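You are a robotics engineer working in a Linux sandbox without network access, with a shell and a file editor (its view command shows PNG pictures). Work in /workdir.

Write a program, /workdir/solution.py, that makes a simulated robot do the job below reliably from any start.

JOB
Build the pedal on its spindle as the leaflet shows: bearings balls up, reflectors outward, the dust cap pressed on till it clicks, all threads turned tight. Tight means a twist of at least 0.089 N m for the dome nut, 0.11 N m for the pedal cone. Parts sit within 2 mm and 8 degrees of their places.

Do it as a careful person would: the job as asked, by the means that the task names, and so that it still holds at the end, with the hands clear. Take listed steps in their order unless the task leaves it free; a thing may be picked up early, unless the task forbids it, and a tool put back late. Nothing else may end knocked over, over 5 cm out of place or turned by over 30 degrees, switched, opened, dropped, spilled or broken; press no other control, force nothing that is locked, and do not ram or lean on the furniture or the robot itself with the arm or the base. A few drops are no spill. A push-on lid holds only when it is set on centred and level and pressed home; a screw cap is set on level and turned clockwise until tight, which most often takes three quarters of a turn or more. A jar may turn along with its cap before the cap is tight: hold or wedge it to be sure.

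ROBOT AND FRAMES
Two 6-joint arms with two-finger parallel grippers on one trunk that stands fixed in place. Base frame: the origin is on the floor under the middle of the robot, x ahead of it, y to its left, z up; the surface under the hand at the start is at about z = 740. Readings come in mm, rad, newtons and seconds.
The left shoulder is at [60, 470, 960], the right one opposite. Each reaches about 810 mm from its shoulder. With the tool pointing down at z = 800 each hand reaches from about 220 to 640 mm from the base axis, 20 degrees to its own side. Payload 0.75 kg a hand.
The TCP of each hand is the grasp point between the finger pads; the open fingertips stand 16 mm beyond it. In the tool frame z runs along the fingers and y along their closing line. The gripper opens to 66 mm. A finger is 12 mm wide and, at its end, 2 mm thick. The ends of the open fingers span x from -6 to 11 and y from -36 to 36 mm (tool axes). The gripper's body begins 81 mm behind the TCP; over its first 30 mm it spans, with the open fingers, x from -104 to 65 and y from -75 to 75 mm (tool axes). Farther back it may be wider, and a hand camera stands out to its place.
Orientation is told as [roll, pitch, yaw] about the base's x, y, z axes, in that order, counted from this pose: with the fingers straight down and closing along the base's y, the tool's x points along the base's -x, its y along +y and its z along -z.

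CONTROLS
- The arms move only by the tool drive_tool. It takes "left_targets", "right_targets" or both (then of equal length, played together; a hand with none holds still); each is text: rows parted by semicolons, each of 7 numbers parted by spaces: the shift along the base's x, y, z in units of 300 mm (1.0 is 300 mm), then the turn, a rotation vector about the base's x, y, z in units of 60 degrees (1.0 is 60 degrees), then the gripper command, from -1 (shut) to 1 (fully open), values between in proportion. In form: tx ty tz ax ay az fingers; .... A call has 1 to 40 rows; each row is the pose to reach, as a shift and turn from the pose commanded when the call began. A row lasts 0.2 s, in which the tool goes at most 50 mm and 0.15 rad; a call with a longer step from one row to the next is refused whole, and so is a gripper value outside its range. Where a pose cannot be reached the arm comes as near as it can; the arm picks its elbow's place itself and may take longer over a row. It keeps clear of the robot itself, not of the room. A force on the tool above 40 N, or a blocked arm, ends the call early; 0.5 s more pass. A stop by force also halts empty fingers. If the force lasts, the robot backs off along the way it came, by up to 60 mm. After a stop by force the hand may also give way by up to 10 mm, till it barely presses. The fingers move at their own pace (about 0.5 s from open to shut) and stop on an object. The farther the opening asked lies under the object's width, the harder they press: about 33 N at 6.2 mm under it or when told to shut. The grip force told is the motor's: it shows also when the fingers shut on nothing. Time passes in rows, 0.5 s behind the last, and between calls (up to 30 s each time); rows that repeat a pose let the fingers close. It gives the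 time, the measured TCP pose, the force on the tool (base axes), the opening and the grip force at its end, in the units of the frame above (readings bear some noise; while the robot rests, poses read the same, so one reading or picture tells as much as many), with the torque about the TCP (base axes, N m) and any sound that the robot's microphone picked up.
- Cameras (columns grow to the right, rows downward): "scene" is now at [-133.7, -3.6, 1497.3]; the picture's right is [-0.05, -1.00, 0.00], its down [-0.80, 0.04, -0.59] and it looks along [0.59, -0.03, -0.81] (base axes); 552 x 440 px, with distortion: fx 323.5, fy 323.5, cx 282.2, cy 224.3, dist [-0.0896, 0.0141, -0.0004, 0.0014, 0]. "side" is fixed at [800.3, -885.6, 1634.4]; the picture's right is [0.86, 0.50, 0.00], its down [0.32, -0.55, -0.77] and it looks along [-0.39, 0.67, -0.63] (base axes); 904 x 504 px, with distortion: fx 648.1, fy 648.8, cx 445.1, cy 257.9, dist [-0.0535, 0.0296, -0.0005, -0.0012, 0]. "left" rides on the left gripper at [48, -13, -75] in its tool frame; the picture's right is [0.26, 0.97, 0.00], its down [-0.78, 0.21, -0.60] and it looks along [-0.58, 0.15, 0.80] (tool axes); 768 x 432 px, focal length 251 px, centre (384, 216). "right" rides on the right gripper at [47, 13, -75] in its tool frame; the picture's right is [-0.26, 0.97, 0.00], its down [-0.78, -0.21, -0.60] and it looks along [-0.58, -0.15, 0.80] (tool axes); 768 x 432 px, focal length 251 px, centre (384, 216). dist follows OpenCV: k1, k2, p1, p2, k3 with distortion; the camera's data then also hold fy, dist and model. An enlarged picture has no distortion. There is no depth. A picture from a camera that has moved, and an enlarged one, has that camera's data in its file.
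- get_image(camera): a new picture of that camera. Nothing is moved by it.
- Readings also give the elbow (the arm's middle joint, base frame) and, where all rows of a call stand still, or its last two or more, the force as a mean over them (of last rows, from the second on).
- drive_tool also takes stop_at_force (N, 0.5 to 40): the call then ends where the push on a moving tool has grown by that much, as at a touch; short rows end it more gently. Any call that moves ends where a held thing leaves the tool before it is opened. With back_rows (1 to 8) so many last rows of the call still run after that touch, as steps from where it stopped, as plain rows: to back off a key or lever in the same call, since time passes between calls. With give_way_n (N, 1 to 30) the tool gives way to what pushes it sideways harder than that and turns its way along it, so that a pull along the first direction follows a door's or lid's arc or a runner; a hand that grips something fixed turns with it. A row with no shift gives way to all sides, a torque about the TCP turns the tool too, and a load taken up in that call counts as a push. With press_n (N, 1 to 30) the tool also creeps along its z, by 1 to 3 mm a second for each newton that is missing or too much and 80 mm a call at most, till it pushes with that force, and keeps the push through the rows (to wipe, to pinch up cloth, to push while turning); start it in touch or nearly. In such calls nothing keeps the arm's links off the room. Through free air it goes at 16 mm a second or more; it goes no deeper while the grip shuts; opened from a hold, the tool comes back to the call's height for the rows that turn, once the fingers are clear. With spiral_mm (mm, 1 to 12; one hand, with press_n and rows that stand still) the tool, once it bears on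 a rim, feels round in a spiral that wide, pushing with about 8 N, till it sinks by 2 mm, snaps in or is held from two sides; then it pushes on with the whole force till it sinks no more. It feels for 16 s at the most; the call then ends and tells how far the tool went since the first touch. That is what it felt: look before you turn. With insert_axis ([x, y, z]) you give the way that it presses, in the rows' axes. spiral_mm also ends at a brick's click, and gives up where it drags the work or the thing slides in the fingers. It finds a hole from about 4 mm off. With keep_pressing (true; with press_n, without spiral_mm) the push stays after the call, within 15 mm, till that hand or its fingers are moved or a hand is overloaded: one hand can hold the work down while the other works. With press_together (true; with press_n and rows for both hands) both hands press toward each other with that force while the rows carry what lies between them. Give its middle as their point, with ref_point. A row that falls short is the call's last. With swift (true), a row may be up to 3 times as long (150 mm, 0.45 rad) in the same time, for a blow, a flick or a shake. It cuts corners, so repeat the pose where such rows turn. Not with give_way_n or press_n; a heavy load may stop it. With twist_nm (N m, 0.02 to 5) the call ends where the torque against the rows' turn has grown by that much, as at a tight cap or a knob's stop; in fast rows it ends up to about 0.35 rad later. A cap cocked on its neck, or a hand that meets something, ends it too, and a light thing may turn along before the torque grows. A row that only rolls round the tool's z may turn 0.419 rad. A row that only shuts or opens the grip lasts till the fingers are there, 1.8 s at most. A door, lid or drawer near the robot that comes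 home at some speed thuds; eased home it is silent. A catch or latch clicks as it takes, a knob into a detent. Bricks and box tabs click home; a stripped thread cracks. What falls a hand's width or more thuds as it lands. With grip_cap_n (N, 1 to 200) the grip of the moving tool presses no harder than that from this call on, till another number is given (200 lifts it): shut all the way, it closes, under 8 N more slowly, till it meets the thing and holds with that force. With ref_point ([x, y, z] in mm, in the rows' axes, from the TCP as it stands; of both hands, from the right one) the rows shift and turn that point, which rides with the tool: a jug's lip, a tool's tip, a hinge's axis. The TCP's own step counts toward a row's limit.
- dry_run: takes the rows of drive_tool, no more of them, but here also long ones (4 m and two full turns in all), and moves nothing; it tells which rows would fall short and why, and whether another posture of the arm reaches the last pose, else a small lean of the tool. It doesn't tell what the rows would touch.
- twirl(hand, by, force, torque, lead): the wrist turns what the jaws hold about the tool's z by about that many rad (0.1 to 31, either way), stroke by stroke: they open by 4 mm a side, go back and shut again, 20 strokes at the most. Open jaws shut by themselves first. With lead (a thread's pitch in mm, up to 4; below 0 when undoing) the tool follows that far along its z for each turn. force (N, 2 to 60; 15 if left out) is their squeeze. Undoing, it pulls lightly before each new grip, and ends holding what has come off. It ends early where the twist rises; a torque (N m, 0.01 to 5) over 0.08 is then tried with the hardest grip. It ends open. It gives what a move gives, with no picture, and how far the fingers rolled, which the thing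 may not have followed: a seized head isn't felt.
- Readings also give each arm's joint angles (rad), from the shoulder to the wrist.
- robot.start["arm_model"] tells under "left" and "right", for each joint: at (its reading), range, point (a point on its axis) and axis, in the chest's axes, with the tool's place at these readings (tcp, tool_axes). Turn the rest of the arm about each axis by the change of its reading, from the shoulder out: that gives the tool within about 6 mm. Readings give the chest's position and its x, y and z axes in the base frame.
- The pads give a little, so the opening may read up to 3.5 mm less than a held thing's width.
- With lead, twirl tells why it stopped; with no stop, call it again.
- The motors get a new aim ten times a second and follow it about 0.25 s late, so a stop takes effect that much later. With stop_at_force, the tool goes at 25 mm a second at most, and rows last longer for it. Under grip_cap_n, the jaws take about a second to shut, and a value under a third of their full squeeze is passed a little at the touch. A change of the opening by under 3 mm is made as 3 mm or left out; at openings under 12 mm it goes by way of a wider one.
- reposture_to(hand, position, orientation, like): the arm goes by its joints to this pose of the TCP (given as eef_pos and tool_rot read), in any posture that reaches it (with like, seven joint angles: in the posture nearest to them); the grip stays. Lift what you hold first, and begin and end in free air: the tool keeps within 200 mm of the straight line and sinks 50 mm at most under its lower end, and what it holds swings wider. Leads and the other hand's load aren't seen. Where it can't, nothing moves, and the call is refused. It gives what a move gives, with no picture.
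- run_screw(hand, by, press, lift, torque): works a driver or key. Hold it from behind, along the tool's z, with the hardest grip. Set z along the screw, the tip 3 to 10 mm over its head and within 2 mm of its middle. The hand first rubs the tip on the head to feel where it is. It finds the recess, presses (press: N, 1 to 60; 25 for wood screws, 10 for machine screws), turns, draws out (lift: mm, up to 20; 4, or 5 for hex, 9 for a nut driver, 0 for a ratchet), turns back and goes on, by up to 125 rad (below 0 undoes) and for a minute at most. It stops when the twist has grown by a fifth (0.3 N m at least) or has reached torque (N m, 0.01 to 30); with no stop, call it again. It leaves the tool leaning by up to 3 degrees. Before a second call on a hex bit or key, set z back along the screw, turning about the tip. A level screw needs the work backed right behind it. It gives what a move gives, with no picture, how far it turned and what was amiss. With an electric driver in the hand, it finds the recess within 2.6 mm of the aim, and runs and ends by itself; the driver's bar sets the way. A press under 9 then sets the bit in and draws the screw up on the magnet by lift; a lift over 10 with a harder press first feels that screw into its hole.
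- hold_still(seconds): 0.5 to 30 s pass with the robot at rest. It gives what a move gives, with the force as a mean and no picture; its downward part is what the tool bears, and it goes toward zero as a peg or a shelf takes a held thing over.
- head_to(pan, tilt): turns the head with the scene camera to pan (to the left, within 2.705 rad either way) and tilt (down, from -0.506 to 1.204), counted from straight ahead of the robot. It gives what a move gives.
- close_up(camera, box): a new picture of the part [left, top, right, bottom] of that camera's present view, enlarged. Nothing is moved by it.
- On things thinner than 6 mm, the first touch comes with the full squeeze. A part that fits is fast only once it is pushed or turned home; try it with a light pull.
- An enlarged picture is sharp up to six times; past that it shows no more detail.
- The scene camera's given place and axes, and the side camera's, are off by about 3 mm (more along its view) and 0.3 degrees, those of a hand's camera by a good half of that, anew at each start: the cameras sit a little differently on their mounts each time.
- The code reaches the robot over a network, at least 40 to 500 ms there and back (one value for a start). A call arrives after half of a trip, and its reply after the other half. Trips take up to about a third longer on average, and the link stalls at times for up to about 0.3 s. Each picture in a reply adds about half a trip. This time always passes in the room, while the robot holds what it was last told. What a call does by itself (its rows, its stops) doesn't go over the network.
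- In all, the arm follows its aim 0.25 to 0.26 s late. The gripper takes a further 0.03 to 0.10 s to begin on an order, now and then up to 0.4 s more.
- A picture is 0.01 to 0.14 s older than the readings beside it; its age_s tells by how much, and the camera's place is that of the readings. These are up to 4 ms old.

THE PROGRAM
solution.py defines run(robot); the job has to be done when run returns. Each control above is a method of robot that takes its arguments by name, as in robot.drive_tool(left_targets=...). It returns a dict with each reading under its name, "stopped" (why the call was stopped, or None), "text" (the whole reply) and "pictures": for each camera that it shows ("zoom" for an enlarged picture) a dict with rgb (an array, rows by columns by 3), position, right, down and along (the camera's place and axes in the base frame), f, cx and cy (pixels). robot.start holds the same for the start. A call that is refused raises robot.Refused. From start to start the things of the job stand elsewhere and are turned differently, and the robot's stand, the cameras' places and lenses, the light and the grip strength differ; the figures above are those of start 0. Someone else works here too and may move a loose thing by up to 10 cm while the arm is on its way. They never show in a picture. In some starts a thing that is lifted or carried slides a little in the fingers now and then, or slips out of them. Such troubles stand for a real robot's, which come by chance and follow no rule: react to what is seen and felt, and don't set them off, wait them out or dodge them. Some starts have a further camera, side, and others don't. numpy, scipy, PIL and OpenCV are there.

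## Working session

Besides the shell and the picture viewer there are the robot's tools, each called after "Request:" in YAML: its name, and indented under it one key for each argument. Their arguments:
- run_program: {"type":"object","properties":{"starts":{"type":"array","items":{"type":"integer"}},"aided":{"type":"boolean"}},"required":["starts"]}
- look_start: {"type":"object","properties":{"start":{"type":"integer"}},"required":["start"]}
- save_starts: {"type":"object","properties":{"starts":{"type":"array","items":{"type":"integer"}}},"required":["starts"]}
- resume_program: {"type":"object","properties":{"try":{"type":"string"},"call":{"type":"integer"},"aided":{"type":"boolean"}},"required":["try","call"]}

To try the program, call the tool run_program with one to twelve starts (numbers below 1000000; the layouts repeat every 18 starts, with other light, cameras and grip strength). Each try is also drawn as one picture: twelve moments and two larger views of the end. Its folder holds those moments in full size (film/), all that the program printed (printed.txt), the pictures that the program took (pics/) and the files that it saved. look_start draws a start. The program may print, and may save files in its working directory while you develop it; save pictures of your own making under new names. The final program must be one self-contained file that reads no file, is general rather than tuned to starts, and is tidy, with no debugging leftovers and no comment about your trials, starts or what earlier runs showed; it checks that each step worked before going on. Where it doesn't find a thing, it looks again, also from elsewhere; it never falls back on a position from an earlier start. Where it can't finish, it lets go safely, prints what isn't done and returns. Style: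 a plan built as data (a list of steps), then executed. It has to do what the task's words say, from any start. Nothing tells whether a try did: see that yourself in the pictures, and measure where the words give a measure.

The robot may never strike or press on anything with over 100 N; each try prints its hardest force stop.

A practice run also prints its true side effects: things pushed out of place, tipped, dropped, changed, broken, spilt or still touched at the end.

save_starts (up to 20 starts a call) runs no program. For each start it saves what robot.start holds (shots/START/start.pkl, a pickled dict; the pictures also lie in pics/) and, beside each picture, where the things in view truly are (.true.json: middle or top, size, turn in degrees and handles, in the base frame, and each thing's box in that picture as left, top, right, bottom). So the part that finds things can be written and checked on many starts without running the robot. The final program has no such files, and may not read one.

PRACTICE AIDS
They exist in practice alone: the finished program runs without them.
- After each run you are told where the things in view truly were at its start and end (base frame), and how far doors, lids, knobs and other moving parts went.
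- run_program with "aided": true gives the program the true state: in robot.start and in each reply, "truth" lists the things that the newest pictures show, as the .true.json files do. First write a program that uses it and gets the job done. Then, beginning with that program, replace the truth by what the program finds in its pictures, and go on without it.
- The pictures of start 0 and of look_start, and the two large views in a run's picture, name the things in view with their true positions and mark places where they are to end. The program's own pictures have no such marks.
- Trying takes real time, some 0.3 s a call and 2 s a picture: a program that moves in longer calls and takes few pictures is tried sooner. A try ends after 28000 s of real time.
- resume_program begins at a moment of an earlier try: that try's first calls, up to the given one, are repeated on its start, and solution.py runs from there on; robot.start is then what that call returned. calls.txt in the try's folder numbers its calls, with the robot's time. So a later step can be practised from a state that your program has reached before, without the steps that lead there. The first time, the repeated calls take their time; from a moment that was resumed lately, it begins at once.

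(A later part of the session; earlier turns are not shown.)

```bash
cd /workdir && ls && wc -l src/*.py && cat build.sh && cat src/60_planning.py
```

```text
build.sh
cache
dumps
ed.py
exp
pics
runs
shots
solution.py
src
src_v1
start0
tools_mont.py
up.py
v
   127 src/10_geometry.py
   233 src/20_shape.py
   254 src/25_models.py
   271 src/30_fit.py
   359 src/40_arm.py
   131 src/45_finding.py
   168 src/50_bench.py
   257 src/60_planning.py
   583 src/70_skills.py
    61 src/80_plan.py
  2444 total
#!/bin/bash
# build.sh            -> final solution.py ;  build.sh exp/x.py ... -> with the harness and these files appended
cd /workdir
if [ $# -eq 0 ]; then cat src/[0-9]*.py > solution.py; else (echo 'import os; os.environ["OPENBLAS_NUM_THREADS"]="1"'; cat src/[0-9]*.py exp/harness.py "$@") > solution.py; fi
python -c "import ast;ast.parse(open('/workdir/solution.py').read())" && wc -l solution.py
python3 /workdir/exp/lint.py
# ---------------------------------------------------------------- planning moves

PLAY = 8.0      # the fingers open this much wider than a part
CLOCK = np.arange(12) * WHOLE / 12
UPRIGHT_REACH = 560.0       # from a shoulder to where a hand that points down works well on the pedal


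class Room:
    """Tells how near a hand comes to the things about it."""

    def __init__(self, bench, *without):
        self.ground, self.bodies = bench.ground, bench.bodies(*without)
        self.clouds = [body.cloud for body in self.bodies]
        self.boxes = np.array([(cloud.min(0), cloud.max(0)) for cloud in self.clouds])

    def gap(self, mover, enough):
        corners = mover.corners
        gap = min(enough, corners[:, 2].min() - TABLE)
        low, high = corners.min(0) - gap, corners.max(0) + gap
        for k in np.flatnonzero(np.all((self.boxes[:, 0] < high) & (self.boxes[:, 1] > low), axis=1)):
            near = self.clouds[k][np.all((self.clouds[k] > low) & (self.clouds[k] < high), axis=1)]
            gap = min(gap, self.bodies[k].gap(corners).min(), mover.gap(near).min(initial=gap))
        return gap

    def gaps(self, hand, opening, load=None):
        """How far the fingers with their load, and the rest of the gripper, keep from everything."""
        riders = fingers_at(opening) + ([load] if load else [])
        return min(self.gap(body.moved(hand @ body.pose), 25) for body in riders), self.gap(Body(GRIPPER, hand), 30)

    def sunk(self, hand, opening):
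        """How far the hand must rise for its fingertips to clear the ground as they shut."""
        tips = carry(hand, [(x, y, FINGER_TIP) for x in (-2, 9) for half in (opening / 2 + 2, (opening - PLAY) / 2) for y in (-half, half)])
        return max(0, (self.ground.height(tips) + 0.4 - tips[:, 2]).max())


@dataclass(eq=False)
class Move:
    """An arm takes a part and brings it to a goal."""
    grip: Grip
    hold: np.ndarray            # the hand in the part's axes
    pitch: float                # of the fingers against the part's axis
    arm: Arm = None
    goal: np.ndarray = None
    cost: float = 0.0
    final: bool = False         # whether the goal is on the pedal

    @property
    def opening(self):
        return self.grip.width + PLAY


@cache
def holds(kind):
    """The moves, as yet without arm or goal, in which the hand itself clears the part."""
    found = []
    for grip, pitch in itertools.product(kind.grips, np.arange(-100, 101, 5 if kind.period == HALF else 10) * DEG):
        pad = (0.5 if kind.threaded and not pitch else 3.5 + 3 * np.sin(2 * pitch), 0, 12.5)
        for yaw in grip.phase + np.arange(0, WHOLE - 0.01, grip.period or 15 * DEG):
            hold = pose(grip.point, tool_axes(yaw, pitch)) @ inverse(pose(pad))
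            cloud = carry(inverse(hold), kind.shape.cloud)
            if GRIPPER.gap(cloud).min() > 3 and all(finger.gap(cloud).min() > 1.5 for finger in fingers_at(grip.width + PLAY)):
                found.append(Move(grip, hold, pitch))
    return found


def slant(hand):
    """A cost for a hand that leans, above all with its camera low."""
    return 2.5 * np.arccos(min(1, -hand[2, 2])) ** 2 + 2 * min(0, hand[2, 0]) ** 2


def cheapest(moves, risk):
    """The move whose cost and risk are least together, or None. Risks take time to reckon."""
    best = None
    for move in sorted(moves, key=lambda option: option.cost):
        if move.cost >= (best.cost - 0.3 if best else np.inf):
            break
        move.cost += risk(move)
        if move.cost < (best.cost if best else np.inf):
            best = move
    return best


class Planner:
    """Chooses the arm, the hold and the goal for one part."""

    def __init__(self, bench, part):
        self.bench, self.part, self.kind, self.room = bench, part, part.kind, Room(bench, part)
        self.known = {}

    def remembered(self, function, hand, *more):
        key = (function, np.int32(np.round(hand * 20)).tobytes(), more)
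            self.known[key] = function(hand, *more)

    def effort(self, arm, hand):
        return self.remembered(arm.linkage.strain, hand) + slant(hand)

    def risk(self, hands, opening):
        """A cost for the tightest of these poses. A fingertip may just touch what is under it."""
        worst = 0
        for hand in hands:
            fingers, gripper = self.remembered(self.room.gaps, raised(hand, 2), opening)
            if fingers < 0.8 or gripper < 5:
                return np.inf
            worst = max(worst, 5 * np.exp(-fingers / 0.8) * (fingers < 2.3) + 6 * np.exp(-gripper / 6))
        wider = self.remembered(self.room.gaps, raised(hands[0], 2), opening + 5)[0]
        return worst + 0.4 * max(0, 2 - wider)

    def risk_on_table(self, move, frame):
        hand = frame @ move.hold
        return self.risk([hand @ pose((0, 0, -back)) for back in (0, 20, 45, 70)] + [raised(hand, 35)], move.opening)

    def takings(self, frame):
        """The moves, as yet without a goal, that take the part from this pose."""
        for move in holds(self.kind):
            hand = frame @ move.hold
            short = self.room.sunk(hand, move.opening) / -hand[2, 2] if hand[2, 2] < -0.4 else np.inf
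            for arm in self.bench.arms if short <= move.grip.slack else []:
                cost = self.effort(arm, hand) + move.grip.cost + 0.2 * short
                if cost < np.inf:
                    yield replace(move, hold=move.hold @ pose((0, 0, -short)), arm=arm, cost=cost)

    def fitting(self, frame, seat, depth):
        """The best move from this pose straight on to the seat, which lies so deep under its entry."""
        period = 0 if self.kind.threaded else self.kind.period
        goals = [seat @ upright(0, 0, 0, yaw) for yaw in np.arange(0, WHOLE - 0.01, period or 30 * DEG)]
        moves = [replace(move, goal=goal, final=True, cost=move.cost + 1.5 * self.effort(move.arm, raised(goal @ move.hold, depth + 6)))
                 for move in self.takings(frame) if move.grip.fits and abs(move.pitch) < (0.01 if self.kind.threaded else 1.3) for goal in goals]
        for move in moves if self.kind.threaded else []:
            move.cost += 0.5 * (move.arm.linkage.joints(move.goal @ move.hold)[5] + 1)      # leaves room for a long first stroke

        def risk(move):
            hands = [raised(move.goal @ move.hold, height) for height in (min(depth, self.kind.drop), 8 + depth / 2, 8 + depth)]
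            return self.risk_on_table(move, frame) + self.risk(hands, move.opening)

        return cheapest(moves, risk)

    def free_spots(self):
        """Places well apart where the part may be put down, those that both arms reach best first."""
        radius = self.kind.radius
        spots = np.mgrid[240:640:10, -450:450:10, TABLE:TABLE + 1].reshape(3, -1).T
        clear = KDTree(np.vstack(self.room.clouds)[:, :2]).query(spots[:, :2])[0] - radius
        spots = spots[(clear > 18) & (clear < 70) & (self.bench.foreign.query(spots)[0] > radius + 30)]
        farthest = np.max([norm(spots - arm.linkage.shoulder, axis=1) for arm in self.bench.arms], axis=0)
        chosen = []
        for spot in spots[np.argsort(farthest + 0.3 * norm(spots - self.part.place, axis=1))]:
            if all(norm(spot - other) > 25 + radius for other in chosen):
                chosen.append(spot)
                yield spot

    def put_at(self, move, spot, axes, onward):
        """The move with a goal on the table."""
        goal = self.remembered(self.resting, pose(spot, axes))
        effort = self.effort(move.arm, goal @ move.hold)
        drop = self.room.sunk(goal @ move.hold, move.opening) if effort < np.inf else 0
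        return replace(move, goal=raised(goal, drop), final=False, cost=move.cost + effort + onward + 0.2 * drop)

    def resting(self, frame):
        return self.room.ground.rested(self.kind.shape, frame[:3, :3], frame[None, :3, 3])[0]

    def standing(self, moves, onward):
        """The best of these moves with a goal at which the part is left upright; onward lists poses and their costs."""
        options = []
        for move, (frame, cost) in itertools.product(moves, onward):
            leans = (move.pitch, np.clip(move.pitch, -0.35, 0.35), move.pitch + 0.25, move.pitch - 0.25)
            for tilt in np.unique(np.clip(move.pitch - np.array(leans), -self.kind.tip, self.kind.tip)):
                axes = turn(tilt * (frame @ move.hold)[:3, 1]) @ frame[:3, :3]
                options.append(self.put_at(move, frame[:3, 3], axes, cost + 3 * abs(tilt)))
        return cheapest(options, lambda move: self.risk_on_table(move, move.goal))

    def putting_away(self, move):
        """This move, with a goal on the table."""
        spots = itertools.islice(self.free_spots(), 30)
        move = self.standing([replace(move, cost=0)], [(upright(*spot, yaw), 0) for spot in spots for yaw in CLOCK])
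        if not move:
            raise Trouble(f"no place to put the {self.part.name} down was found")
        return move

    def relays(self, deed):
        """For each spot from which the deed could be done: the poses in which the part could stand there, with their costs."""
        for spot in itertools.islice(self.free_spots(), 50):
            count = round(self.kind.period / CLOCK[1]) or 1
            sequels = [deed(self.resting(upright(*spot, yaw))) for yaw in CLOCK[:count]]
            if any(sequels):
                yield [(upright(*spot, yaw), sequel.cost + 2) for yaw, sequel in zip(CLOCK, itertools.cycle(sequels)) if sequel]

    def safe_takings(self, frame):
        """The best taking for each arm, grip and pitch."""
        groups = {}
        for move in self.takings(frame):
            groups.setdefault((move.arm, move.grip, move.pitch), []).append(move)
        return list(filter(None, (cheapest(group, lambda move: self.risk_on_table(move, frame)) for group in groups.values())))

    def tipping(self, frame):
        """The best move that stands the part on its rim where it is."""
        options = []
        for move, tilt, yaw in itertools.product(self.safe_takings(frame), (QUARTER, 82 * DEG), CLOCK):
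            axes = rz(yaw) @ turn(np.copysign(tilt, move.pitch) * move.hold[:3, 1])
            options.append(self.put_at(move, frame[:3, 3], axes, 10 * (QUARTER - tilt)))
        return cheapest(options, lambda move: self.risk_on_table(move, move.goal))

    def next_move(self, seat, depth):
        """Straight on to the pedal, or over on its rim if it is inverted; unless another place serves better for that."""
        def deed(frame):
            return self.tipping(frame) if self.part.inverted else self.fitting(frame, seat, depth)

        direct = deed(self.part.pose)
        if direct and direct.cost < 7 + 6 * self.part.inverted:
            return direct
        relay = self.standing(self.safe_takings(self.part.pose), sum(itertools.islice(self.relays(deed), 8), []))
        if not direct and not relay:
            raise Trouble(f"no way to take the {self.part.name} was found")
        return min(filter(None, (direct, relay)), key=lambda move: move.cost)

    def tamping(self, seat, ready):
        """A move in which the fingertips bear on the part's top, as squarely as can be; one arm stands ready."""
        grip, moves = Grip((0, 0, self.kind.top[0]), self.kind.top[1], 0), []
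        yaws = np.arange(0, WHOLE - 0.01, HALF if self.kind.period else 5 * DEG)
        for arm, pitch, yaw in itertools.product(self.bench.arms, np.arange(-30, 31, 5) * DEG, yaws):
            hold = pose(grip.point, tool_axes(yaw, pitch))
            hold = hold @ inverse(pose((3.5 - 5 * np.clip(12 * hold[2, 0], -1, 1), 0, FINGER_TIP + 0.5)))
            turn = norm(difference(seat @ hold, arm.hand)[3:]) if arm is ready else 2
            moves.append(Move(grip, hold, pitch, arm, seat, self.effort(arm, raised(seat @ hold, 20)) + 20 * abs(pitch) + turn))
        move = cheapest(moves, lambda option: self.risk([raised(seat @ option.hold, 7)], option.opening))
        if not move:
            raise Trouble(f"the {self.part.name} cannot be reached")
        return move

    def towing(self):
        """A straight slide of the jig to where the arms work better on it, or None."""
        jig = self.part
        ways = np.mgrid[-250:101:10, -200:201:10, 0:1].reshape(3, -1).T.astype(float)
        studs = carry(jig.pose, [(-STUD_OFFSET, 0, 0), (STUD_OFFSET, 0, 0)]) + ways[:, None]
        left, right = (norm((studs - arm.linkage.shoulder)[..., :2], axis=2).max(1) - UPRIGHT_REACH for arm in self.bench.arms)
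        shared = 4 * np.maximum(right, 0) + 1.2 * np.maximum(left, 0)
        handed_over = 4 * np.maximum(left, 0) + 0.7 * abs(right - 115) + 120
        margins = self.bench.foreign.query(carry(jig.pose, box(94, 70, 0)) + ways[:, None])[0].min(1)
        costs = np.minimum(shared, handed_over) + 0.7 * np.maximum(38 - margins, 0) + 0.05 * norm(ways, axis=1) + 30 * ways.any(1)
        base = jig.cloud[jig.cloud[:, 2] < TABLE + 1][::2, :2]
        things = KDTree(np.vstack(self.room.clouds)[:, :2])
        at_first, takings = things.query(base)[0].min(), list(self.takings(jig.pose))
        for k in np.argsort(costs):
            way, length = ways[k], norm(ways[k])
            if not length:
                break
            stations = np.arange(length, 0, -12)
            if margins[k] > 6 and all(things.query(base + way[:2] * gone / length)[0].min() > min(12, at_first - 1 + gone / 15) for gone in stations):
                goal = shifted(jig.pose, way)
                moves = [replace(move, goal=goal, cost=move.cost + self.effort(move.arm, goal @ move.hold)
                                 - 3 * abs((goal @ move.hold)[:3, 1] @ way) / length) for move in takings]
                move = cheapest(moves, lambda option: self.risk_on_table(option, jig.pose) + self.risk_on_table(option, option.goal))
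                if move:
                    return move
        return None
```

```bash
cd /workdir && cat src/70_skills.py
```

```text
# ---------------------------------------------------------------- handling things

ATTEMPTS = 7


class Worker:
    """Carries out one step of the plan, looking as it goes. It finds both arms parked and leaves them so."""

    def __init__(self, bench, step):
        self.bench, self.step = bench, step
        self.arm, self.move = bench.arms[0], None

    def work(self):
        raise NotImplementedError

    def carry_out(self):
        """Does the work, starting over after each mishap. Tells whether it got done."""
        mishaps = (Trouble, self.bench.robot.Refused, ValueError)
        for attempt in range(ATTEMPTS):
            try:
                if attempt:
                    self.recover(attempt)
                self.work()
                self.park()
                return True
            except mishaps as mishap:
                print(f"{self.step.title}: {mishap}")
        for action in (self.unload, self.park):
            with suppress(*mishaps):
                action()
        return False

    def unload(self):
        self.release()

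    def recover(self, attempt):
        self.unload()
        self.park()
        self.bench.track_landmarks()

    def travel(self, goal):
        """A quick move to the goal by the lowest way that keeps clear of everything."""
        arm, room = self.arm, Room(self.bench)
        ends, routes = (arm.hand, goal), []

        def margin(q):
            hand = arm.linkage.real(arm.linkage.forward(q))
            wanted = min(20, *(0.4 * norm(difference(hand, end) * [1, 1, 0.5, 80, 80, 80]) for end in ends))
            return min(room.gaps(hand, max(arm.gap, arm.opening), arm.load)) - wanted

        for level, inward in itertools.product(np.r_[0, min(end[2, 3] for end in ends) + 20:1030:25], (0, 60)):
            vias = [shifted(end, (-inward * (end[0, 3] > 380), 0, max(0, level - end[2, 3]))) for end in ends]
            path = arm.route(*[via for via, end in zip(vias, ends) if norm(via - end) > 1], goal)
            routes.append((min(map(margin, path[:-2]), default=0), path))
            if routes[-1][0] >= 0:
                break
        expect(arm.follow(max(routes, key=lambda route: route[0])[1]))

    def withdraw(self, distance):
        expect(self.arm.glide(self.arm.hand @ pose((0, 0, -distance)), 9))

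    def park(self):
        arm = self.arm
        if not arm.load and Room(self.bench).gaps(arm.hand, arm.gap)[0] < 6:
            self.withdraw(30)
        if norm(arm.hand - arm.home) > 60:
            self.travel(arm.home)
        arm.go_home()

    def use(self, arm):
        if arm is not self.arm and norm(self.arm.hand - self.arm.home) > 60:
            self.park()
        if arm is not self.arm or norm(arm.hand - arm.home) < 60:
            arm.go_home()       # a stop of the other arm may have shifted its aim
        self.arm = arm

    def scout(self, part):
        """Looks for a part from straight above with the hands' cameras, first where it was last."""
        bench = self.bench
        areas = [np.array([x, y, TABLE]) for x in (290, 440, 590) for y in range(-480, 481, 160)]
        for middle in sorted(areas, key=lambda area: norm(area - part.place)):
            views = [(arm, pose(middle + 290 * UP, tool_axes(azimuth, 0.15)) @ inverse(arm.mount))
                     for arm in bench.arms for azimuth in np.arange(24) * WHOLE / 24]
            arm, hand = min(views, key=lambda view: view[0].linkage.strain(view[1]))
            if arm.linkage.strain(hand) < np.inf and min(Room(bench).gaps(hand, FULL_OPENING)) > 20:
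                self.use(arm)
                arm.opening = FULL_OPENING
                self.travel(hand)
                body = bench.match(part, bench.look(arm, bench.landmark_near(middle), middle + box(210, 220, 0), 0))
                if body.support > FOUND:
                    return part.adopt(body)
        raise Trouble(f"the {part.name} was not found")

    def approach(self, part, plan):
        """Brings a hand before the part, and plans anew until the part lies as the plan took it to."""
        for _ in range(4):
            self.move, planned = plan(), part.corners
            self.use(self.move.arm)
            self.arm.opening = self.move.opening + 12
            self.travel(part.pose @ self.move.hold @ pose((0, 0, -65)))
            self.bench.study(self.arm, part, afresh=True)
            if KDTree(planned).query(part.corners)[0].max() < 4 and norm(planned - part.corners, axis=1).max() < 8:
                return
        raise Trouble(f"the {part.name} could not be made out")

    def grasp(self, part):
        arm, move = self.arm, self.move
        arm.opening = move.opening
        for back, across, up, tilt in ((20, 1.5, 4, 2), (0, 0.8, 0.3 + 0.25 * move.grip.slack, 1.2)):
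            expect(arm.glide(part.pose @ move.hold @ pose((0, 0, -back - 2)), 10))
            self.bench.study(arm, part, afresh=False)
            arm.settle(part.pose @ move.hold @ pose((0, 0, -back)), across=across, up=up, tilt=tilt)
        arm.set_fingers(move.grip.width - part.kind.squeeze)
        if not self.gripping or arm.gap > move.grip.width + 1.5:
            raise Trouble(f"the fingers missed the {part.name}")

    @property
    def gripping(self):
        return self.arm.gap > max(1.5, self.move.grip.width - 3.5) and self.arm.read("gripper_force") > 3

    def pick(self, part, lift):
        self.grasp(part)
        arm, pinch = self.arm, pose(self.move.grip.point, self.move.hold[:3, :3])
        held = inverse(arm.hand) @ part.pose @ pinch
        held = pose(held[:3, 3] * (1, 0, 1), swung(held, 1, (0, 1, 0))[:3, :3]) @ inverse(pinch)
        arm.part, arm.load = part, part.moved(held)
        expect(arm.glide(raised(arm.hand, lift), 5))
        self.check_load(afresh=True)

    def check_load(self, sight=None, afresh=False):
        """Finds how the part sits between the fingers. It may slide and tip, but a large change must show clearly."""
        arm, load, grip = self.arm, self.arm.load, self.move.grip
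        if not self.gripping:
            raise Trouble(f"the {load.name} left the fingers")
        view = Sight([sight.pictures[-1] if sight else arm.picture(carry(arm.hand, load.surroundings(8)))], arm.mount)
        screens = fingers_at(arm.gap) + [body.moved(inverse(arm.hand) @ body.pose) for body in (self.bench.jig, *self.bench.fitted)]
        tip, proof = (0.6, 0.2) if grip.point[2] > 20 else (3, 0.1)
        play = doubt_at(np.diag([1.0, 0.25, 1.0, tip * DEG, 3 * DEG, DEG]) ** 2, load.place - carry(load.pose, grip.point))
        best = load.moved(spread=play / 100)
        fit([view], [best], screens, (3,))
        for doubtful in (1, 9):
            body = load.moved(spread=doubtful * play)
            gain = settle_on(view, [body], body, screens) - best.support
            if gain > min(0.1 * norm(body.place - load.place), proof) * (not afresh):
                best = body
            if best.support > 0.5:
                break
        if best.support < 0.35:
            raise Trouble(f"the {load.name} does not sit right in the fingers")
        load.pose, load.support = best.pose, best.support

    def release(self, opening=None):
        arm = self.arm
        if arm.part:
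            arm.part.pose, arm.part.spread = arm.hand @ arm.load.pose, doubt(2, 2, 3, 3)
        arm.part = arm.load = None
        if self.move:
            arm.set_fingers(opening or max(arm.opening, self.move.opening))

    def put_down(self):
        """Leaves the held part at the move's goal on the table."""
        arm, bench, goal, part = self.arm, self.bench, self.move.goal, self.arm.part
        self.travel(raised(goal @ inverse(arm.load.pose), 25))
        bench.look(arm, bench.landmark_near(goal[:3, 3]), needed=0)
        with suppress(Trouble):
            self.check_load()
        arm.settle(raised(goal @ inverse(arm.load.pose), 12), across=3, up=2, tilt=1.2)
        expect(arm.glide(raised(goal, 2) @ inverse(arm.load.pose), 3, free=False))
        arm.dip(arm.load.place, (arm.hand @ arm.load.pose - goal)[2, 3] + 1)
        self.release()
        on_rim = tilt_of(goal) > 1.2
        axes = swung(goal, 2, unit(goal[:3, 2] * (1, 1, 0)) if on_rim else UP)[:3, :3]
        part.pose = bench.ground.rested(part.shape, axes, part.middle[None])[0]
        part.spread, part.perches = doubt(5, 0, 0, 5 * bool(part.kind.period or on_rim)), []
        if on_rim:
            part.swap_ends()
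            part.inverted = False
        self.withdraw(65)
        bench.study(arm, part, afresh=True)


class Surveyor(Worker):
    """Finds the things on the table."""

    def work(self):
        self.bench.survey()

    def recover(self, attempt):
        self.park()


class Hauler(Worker):
    """Slides the jig along the table, by its collar, to where the arms work well on it."""

    def work(self):
        for _ in range(6):
            move = Planner(self.bench, self.bench.jig).towing()
            if not move:
                break
            self.tow(move)

    def tow(self, move):
        jig = self.bench.jig
        self.approach(jig, lambda: move)
        self.grasp(jig)
        arm = self.arm
        start, hold = arm.hand, inverse(jig.pose) @ arm.hand
        for _ in range(2):
            way = (move.goal @ hold - arm.hand)[:3, 3] * (1, 1, 0)
            if norm(way) > 8 and arm.gap > move.grip.width - 1:
                goal = pose([*(arm.hand[:2, 3] + unit(way)[:2] * min(50, norm(way))), start[2, 3]], start[:3, :3])
                arm.glide(goal, 9, free=False, push=10 * unit(way) + 4 * UP)
        self.release()
        moved = arm.hand @ inverse(hold)
        jig.pose = upright(*moved[:2, 3], TABLE, yaw_of(moved))
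        self.withdraw(100)
        self.park()
        self.bench.track_landmarks()


# ---------------------------------------------------------------- fitting parts

HARDEST_PUSH = 27.0     # N
STROKE_END = 2.6        # the wrist turns threads between this angle and its opposite


def likeliest_hole(misses):
    """Where a hole most likely lies from where it was seen, given the places at which a part did not go in."""
    places = np.mgrid[-10:11, -10:11, 0:1].reshape(3, -1).T / 5

    def nearness(spot, spread=0.5):
        return np.exp(-0.5 * (norm((places - spot)[:, :2], axis=1) / spread) ** 2)

    belief = nearness(0, 0.6) * np.prod([1 - 0.7 * nearness(miss) for miss in misses], axis=0)
    return max(places, key=lambda spot: belief @ nearness(spot))


class Fitter(Worker):
    """Fetches a part, slips it on and presses it home."""

    def __init__(self, bench, step):
        super().__init__(bench, step)
        loose = [part for part in bench.parts if part.kind is step.kind and part.seat is None]
        self.part = max(loose, key=lambda part: part.found)
        self.site = None        # the part's seat on the jig, turned as the hand brings it
        self.seat = None        # and where that was last seen
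        self.height = None      # how far above the seat the part was left, once it is on

    def work(self):
        if self.height is None:
            if not self.arm.load:
                self.fetch()
            self.put_on()
        if self.part.seat is None:
            self.finish()
        self.part.pose, self.part.seat = self.bench.jig.pose @ self.site, self.site

    def fetch(self):
        """Takes the part up, by way of a better place on the table if need be."""
        bench, part, step = self.bench, self.part, self.step
        for _ in range(5):
            self.approach(part, lambda: Planner(bench, part).next_move(bench.jig.pose @ step.seat, step.depth))
            self.pick(part, 30 + step.depth * self.is_on(part.pose))
            if self.move.final:
                self.site, self.seat = inverse(bench.jig.pose) @ self.move.goal, self.move.goal
                return
            self.put_down()
        raise Trouble(f"the {part.name} could not be taken as it must go on")

    def is_on(self, frame, play=3.0, above=0.0):
        """Whether the part, at this pose, is on its spindle, stud or slot."""
        offset = (frame - self.bench.jig.pose @ self.step.seat)[:3, 3]
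        return norm(offset[:2]) < play and -3 < offset[2] < self.step.depth + above

    @property
    def carrying(self):
        return bool(self.arm.load) and self.gripping and not self.is_on(self.arm.hand @ self.arm.load.pose)

    def unload(self):
        if not self.carrying:
            return self.release()
        self.move = Planner(self.bench, self.part).putting_away(self.move)
        self.put_down()

    def recover(self, attempt):
        """Gets the hand clear, with the part if that may do, and finds out where things are."""
        bench, part = self.bench, self.part
        if not (self.carrying and self.move.final and attempt % 2):
            self.unload()
        self.park()
        was_near, was_on, self.height = self.is_on(part.pose, 25, 60), self.height is not None, None
        bench.track_landmarks()
        if self.arm.load or part.seat is not None:
            return
        if was_near and self.move.final and self.seen_on():
            self.height = None if was_on and not part.kind.threaded else max(0, (part.pose - self.seat)[2, 3])
            return
        self.park()
        if not bench.seek(part, bench.glance(around(part.place, 130))) or attempt % 3 == 0:
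            self.scout(part)

    def seen_on(self):
        """Goes to look whether the part has stayed on the pedal."""
        self.seat = self.bench.jig.pose @ self.site
        self.use(self.move.arm)
        self.travel(raised(self.seat, self.step.depth + 25) @ self.move.hold)
        return self.unseated(self.step.depth) < np.inf and self.is_on(self.part.pose, above=2)

    def inspect(self):
        """Looks at the held part and at what it goes on."""
        arm, bench = self.arm, self.bench
        held = arm.load.moved(arm.hand @ arm.load.pose)
        sight = bench.look(arm, bench.jig, np.vstack([held.surroundings(6), around(held.place - 8 * UP, 20)]))
        self.check_load(sight)
        guide, self.seat = bench.guide(self.step), bench.jig.pose @ self.site
        if guide is not bench.jig:
            nominal = bench.jig.pose @ guide.seat
            last, guide.pose = guide.pose, nominal
            seen = bench.refit(sight, guide, doubt(0.5, 0.15, 0.2, 2))
            guide.pose = seen.pose if seen.support > 0.5 else last
            self.seat = guide.pose @ inverse(nominal) @ self.seat

    @property
    def offset(self):
        """How far the held part is from its seat."""
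        return (self.arm.hand @ self.arm.load.pose - self.seat)[:3, 3]

    def line_up(self, spot, aim):
        """Hovers just over a spot, told from the seat, until a look confirms the aim. Tells where it is headed."""
        arm = self.arm
        for again in range(4):
            above = arm.swung_up(shifted(self.seat, spot) @ inverse(arm.load.pose), arm.load.place, 3)
            if norm(arm.miss(above, arm.load.place)[:3]) > 4:
                expect(arm.glide(raised(above, 0.5)))
            if arm.settle(above, arm.load.place, aim * (1 + 0.3 * again), up=1.5) and again:
                break
            self.inspect()
            if self.offset[2] < spot[2] - 2.2:
                break
        return (arm.swung_up(arm.hand, arm.load.place, spot[2] - self.offset[2]) @ arm.load.pose - self.seat)[:3, 3]

    def lowest(self):
        """How near to its seat the held part can be taken before the hand meets something."""
        hand, room = self.seat @ inverse(self.arm.load.pose), Room(self.bench)
        for level in np.arange(0, 22, 0.5):
            fingers, gripper = room.gaps(raised(hand, level), self.move.grip.width)
            if fingers > 0.3 and gripper > 5:
                break
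        return level

    def backs_off(self):
        """Lifts the held part a little, and tells whether it came; a tight fit does not."""
        start = self.arm.hand
        expect(self.arm.glide(raised(start, 6), free=False))
        return (self.arm.hand - start)[2, 3] > 2.5

    def pass_gate(self, gate):
        """Takes the held part down past an edge on which it could catch. Tells whether the hand can go on with it."""
        arm, height, misses = self.arm, gate.z - self.step.z, []
        centres_itself = gate is not self.step.gates[0] and not self.part.kind.period
        for _ in range(5 if centres_itself else 10):
            headed = self.line_up(likeliest_hole(misses) + height * UP, gate.aim)
            if self.lowest() > height:
                return False
            arm.dip(arm.load.place, self.offset[2] - height + min(4.5, height))
            self.inspect()
            if norm(self.offset[:2]) < 1.8 and (self.offset[2] < height - 2.2 or self.part.kind.threaded):
                return True
            if not self.backs_off():
                return False
            misses.append(headed)
        if centres_itself:
            return False
        raise Trouble(f"the {self.part.name} would not go on")

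    def descend(self, level):
        """Lowers the held part, in stages too short to strip it from the fingers. Tells whether it got this low."""
        arm, stuck = self.arm, 0
        for _ in range(25):
            if self.offset[2] < level + 1.2 or stuck > 1:
                break
            stage = max(self.offset[2] - 11, level - 0.7)
            expect(arm.glide(raised(self.seat, stage) @ inverse(arm.load.pose), 4, free=False, push=-1.5 * UP))
            if self.offset[2] > stage + 5:
                stuck = 0 if self.backs_off() else stuck + 1
                self.inspect()
            elif stage < level:
                break
        return self.offset[2] < level + 5

    def engage(self):
        """Brings the held part over its place and past the gates. Tells whether the hand can go on with it."""
        step = self.step
        self.travel(raised(self.bench.jig.pose @ self.site, step.depth + 22) @ inverse(self.arm.load.pose))
        self.inspect()
        for gate in step.gates:
            level = gate.z - step.z + 7
            if gate is not step.gates[0] and self.offset[2] > level + 6:
                if not self.descend(level):
                    return False
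                self.inspect()
            if not self.pass_gate(gate):
                return False
        return True

    def put_on(self):
        if self.engage():
            self.descend(self.lowest())
        self.height = max(self.offset[2], 0)
        self.release()

    def push_down(self, goal):
        """Takes the hand straight down to the goal, pushing the harder the more it is held up, and firmly at last."""
        arm, force = self.arm, 0.0
        for _ in range(40):
            height = (arm.hand - goal)[2, 3]
            stage = max(height - min(9, HARDEST_PUSH + 4 - force), -1)
            arm.glide(raised(goal, stage), 4, free=False, push=-min(force + 6 * (height < 1), HARDEST_PUSH) * UP)
            reached = (arm.hand - goal)[2, 3]
            if self.pressed(height) or force == HARDEST_PUSH and reached > height - 0.3:
                return
            force = np.clip(force + np.clip(0.7 * (reached - stage - 0.5), -5, 5) + 2 * (stage < 0), 0, HARDEST_PUSH)

    def pressed(self, height):
        return height < 1

    def tamp(self):
        """Presses the part home with the fingertips, and tells how far short of that they stayed."""
        move = Planner(self.bench, self.part).tamping(self.seat, self.arm)
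        goal, tip = move.goal @ move.hold, carry(inverse(move.hold), move.grip.point)
        self.use(move.arm)
        arm = self.arm
        arm.opening = move.opening + 6
        if norm(arm.miss(goal, tip) * [1, 1, 0, 30, 30, 30]) > 5:
            self.travel(raised(goal, self.height + 25))
            self.bench.look(arm, self.bench.jig)
        expect(arm.glide(raised(goal, self.height + 5)))
        self.bench.look(arm, self.bench.jig, around(carry(arm.hand, tip), 25))
        arm.settle(raised(goal, self.height + 5), tip, across=0.7, up=2)
        arm.set_fingers(move.grip.width)
        self.push_down(goal)
        short = max(0, -arm.miss(goal, tip)[2])
        expect(arm.glide(raised(arm.hand, 6), free=False, opening=move.opening + 12))
        self.withdraw(20)
        return short

    def unseated(self, height):
        """Looks how far the part is from its seat; it may have stayed this high above it, and askew."""
        bench, part, fits = self.bench, self.part, []
        part.pose, askew = raised(self.seat, height / 2), np.clip(30 / part.shape.bounds[0][2], 2, 14)
        sight = bench.look(self.arm, bench.jig, part.surroundings(10 + height / 2))
        for level in np.arange(0, height + 1.5, 3):
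            part.pose = raised(self.seat, level)
            body = bench.refit(sight, part, doubt(0.5, 1.5, askew if level else 2, 4), 4 if part.kind is NUT else 1)
            if body.support > 0.5 and sight.likeness(body, bench.bodies(part)) > 0.25:
                fits.append((body.support + 0.07 * (not level), body))
        part.pose = self.seat
        if not fits:
            return np.inf
        part.adopt(max(fits, key=lambda entry: entry[0])[1])
        miss = difference(part.pose, self.seat)
        return norm(miss[:5] * [0.6, 0.6, 1 if miss[2] > 0 else 0.5, 12, 12])

    def finish(self):
        if self.height < self.part.kind.drop + 8 and not self.part.kind.tight:
            self.withdraw(25)
            if self.unseated(self.height) < 1.3 and self.pressed(0):
                return
        for _ in range(3):
            felt, seen = self.tamp(), self.unseated(3)
            if (2 * felt + seen) / 3 < 1.5:
                return
            if seen == np.inf:
                break
            self.height = felt
        raise Trouble(f"the {self.part.name} is not in its seat")


class Snapper(Fitter):
    """Fits a part that clicks when it is home."""

    def put_on(self):
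        for arm in self.bench.arms:
            arm.sounds = ""
        super().put_on()

    def pressed(self, height):
        return any(sound in arm.sounds for arm in self.bench.arms for sound in ("snap", "click"))

    def finish(self):
        super().finish()
        if not self.pressed(0):
            print(f"{self.step.title}: it is in its seat and was pressed hard, but no click was heard")


class Screwer(Fitter):
    """Fits a threaded part and turns it tight. One whose ends look alike may take only the other way up."""

    turns = 0.0

    @property
    def loose(self):
        """An opening in which the fingers turn freely about the part."""
        return 2 * self.part.kind.radius + 5.5

    def put_on(self):
        self.engage()
        self.height = self.offset[2]

    def regrip(self):
        """Lets the part go, turns the wrist back and takes the part again."""
        arm, bench, part, centred = self.arm, self.bench, self.part, self.arm.hand
        self.release(self.loose)
        arm.settle(raised(centred, 0.5), across=1.5, up=2, tilt=2)
        expect(arm.roll(-SIXTH * ((arm.q[5] + STROKE_END + 0.1) // SIXTH)))
        for _ in range(2):
            part.pose = upright(*self.seat[:2, 3], part.place[2], yaw_of(part.pose))
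            seen = bench.refit(bench.look(arm, bench.jig, part.surroundings(10)), part, doubt(0.7, 1, 1, 5), 3)
            if seen.support < FOUND:
                raise Trouble(f"the {part.name} came off its thread")
            alike = (upright(*seen.place, yaw_of(seen.pose) + yaw) for yaw in np.arange(0, WHOLE, part.kind.period or DEG))
            part.pose = min(alike, key=lambda frame: norm(frame @ self.move.hold - arm.hand))
            hand = part.pose @ self.move.hold
            if (arm.hand - hand)[2, 3] < 9:
                break
            expect(arm.glide(raised(hand, 6)))
        arm.settle(hand, across=0.6, up=0.7)
        arm.set_fingers(self.move.grip.width - (4 if part.kind.period else 9))
        arm.part, arm.load = part, part.moved(inverse(arm.hand) @ part.pose)

    def stroke(self):
        """Turns the held part as far as the wrist goes, slowly and firmly near its seat. Tells whether it met resistance."""
        arm, start, resisted = self.arm, self.arm.q[5], False
        pace, limit, opening = (0.04, 0.12, 0) if self.offset[2] < 2 else (0.3, 0.07, arm.opening)
        arm.set_fingers(opening, bearing=6)
        while arm.q[5] < STROKE_END - 0.1 and not resisted:
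            angle = min(STROKE_END - arm.q[5], 39 * pace)
            resisted = arm.roll(angle, pace, THREAD_PITCH * angle / WHOLE, twist_nm=limit) or arm.twist > limit + 0.07
        self.turns += (arm.q[5] - start) / WHOLE
        return resisted

    def tighten(self):
        """Turns on in small steps with the hardest grip, and tells whether the wrist then bears the step's twist."""
        arm, felt = self.arm, [0.1]
        arm.set_fingers(0, bearing=6)
        while len(felt) < 15 and self.gripping:
            arm.roll(np.clip(0.2 * (self.step.twist - felt[-1]), 0.012, 0.035))
            felt.append(arm.twist)
            if np.mean(felt[-2:]) > self.step.twist:
                return True
        return False

    def turn_home(self):
        """Turns the part until it has borne the twist in two grips running. Tells whether it did."""
        self.turns, borne = 0.0, 0
        for _ in range(24):
            if self.arm.load and abs(self.arm.gap + 1 - self.move.grip.width) < 1.3:
                borne = borne + 1 if (borne or self.stroke()) and self.offset[2] < 3 and self.tighten() else 0
            if borne == 2 or self.turns > self.step.turns + 1.7 and not borne:
                break
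            self.regrip()
        return borne == 2

    def take_off(self):
        """Lifts off a part that found no thread, and leaves it on the table to be turned over."""
        self.regrip()
        expect(self.arm.glide(raised(self.arm.hand, 25), 3, free=False))
        self.inspect()
        self.part.inverted = self.carrying
        self.unload()

    def finish(self):
        part = self.part
        if not self.turn_home():
            if part.kind.reversible and self.offset[2] < 3:
                self.take_off()
            raise Trouble(f"the {part.name} would not turn tight")
        self.release(self.loose)
        self.withdraw(25)
        if self.unseated(0) > 1.8:
            raise Trouble(f"the {part.name} is not in its seat")
```

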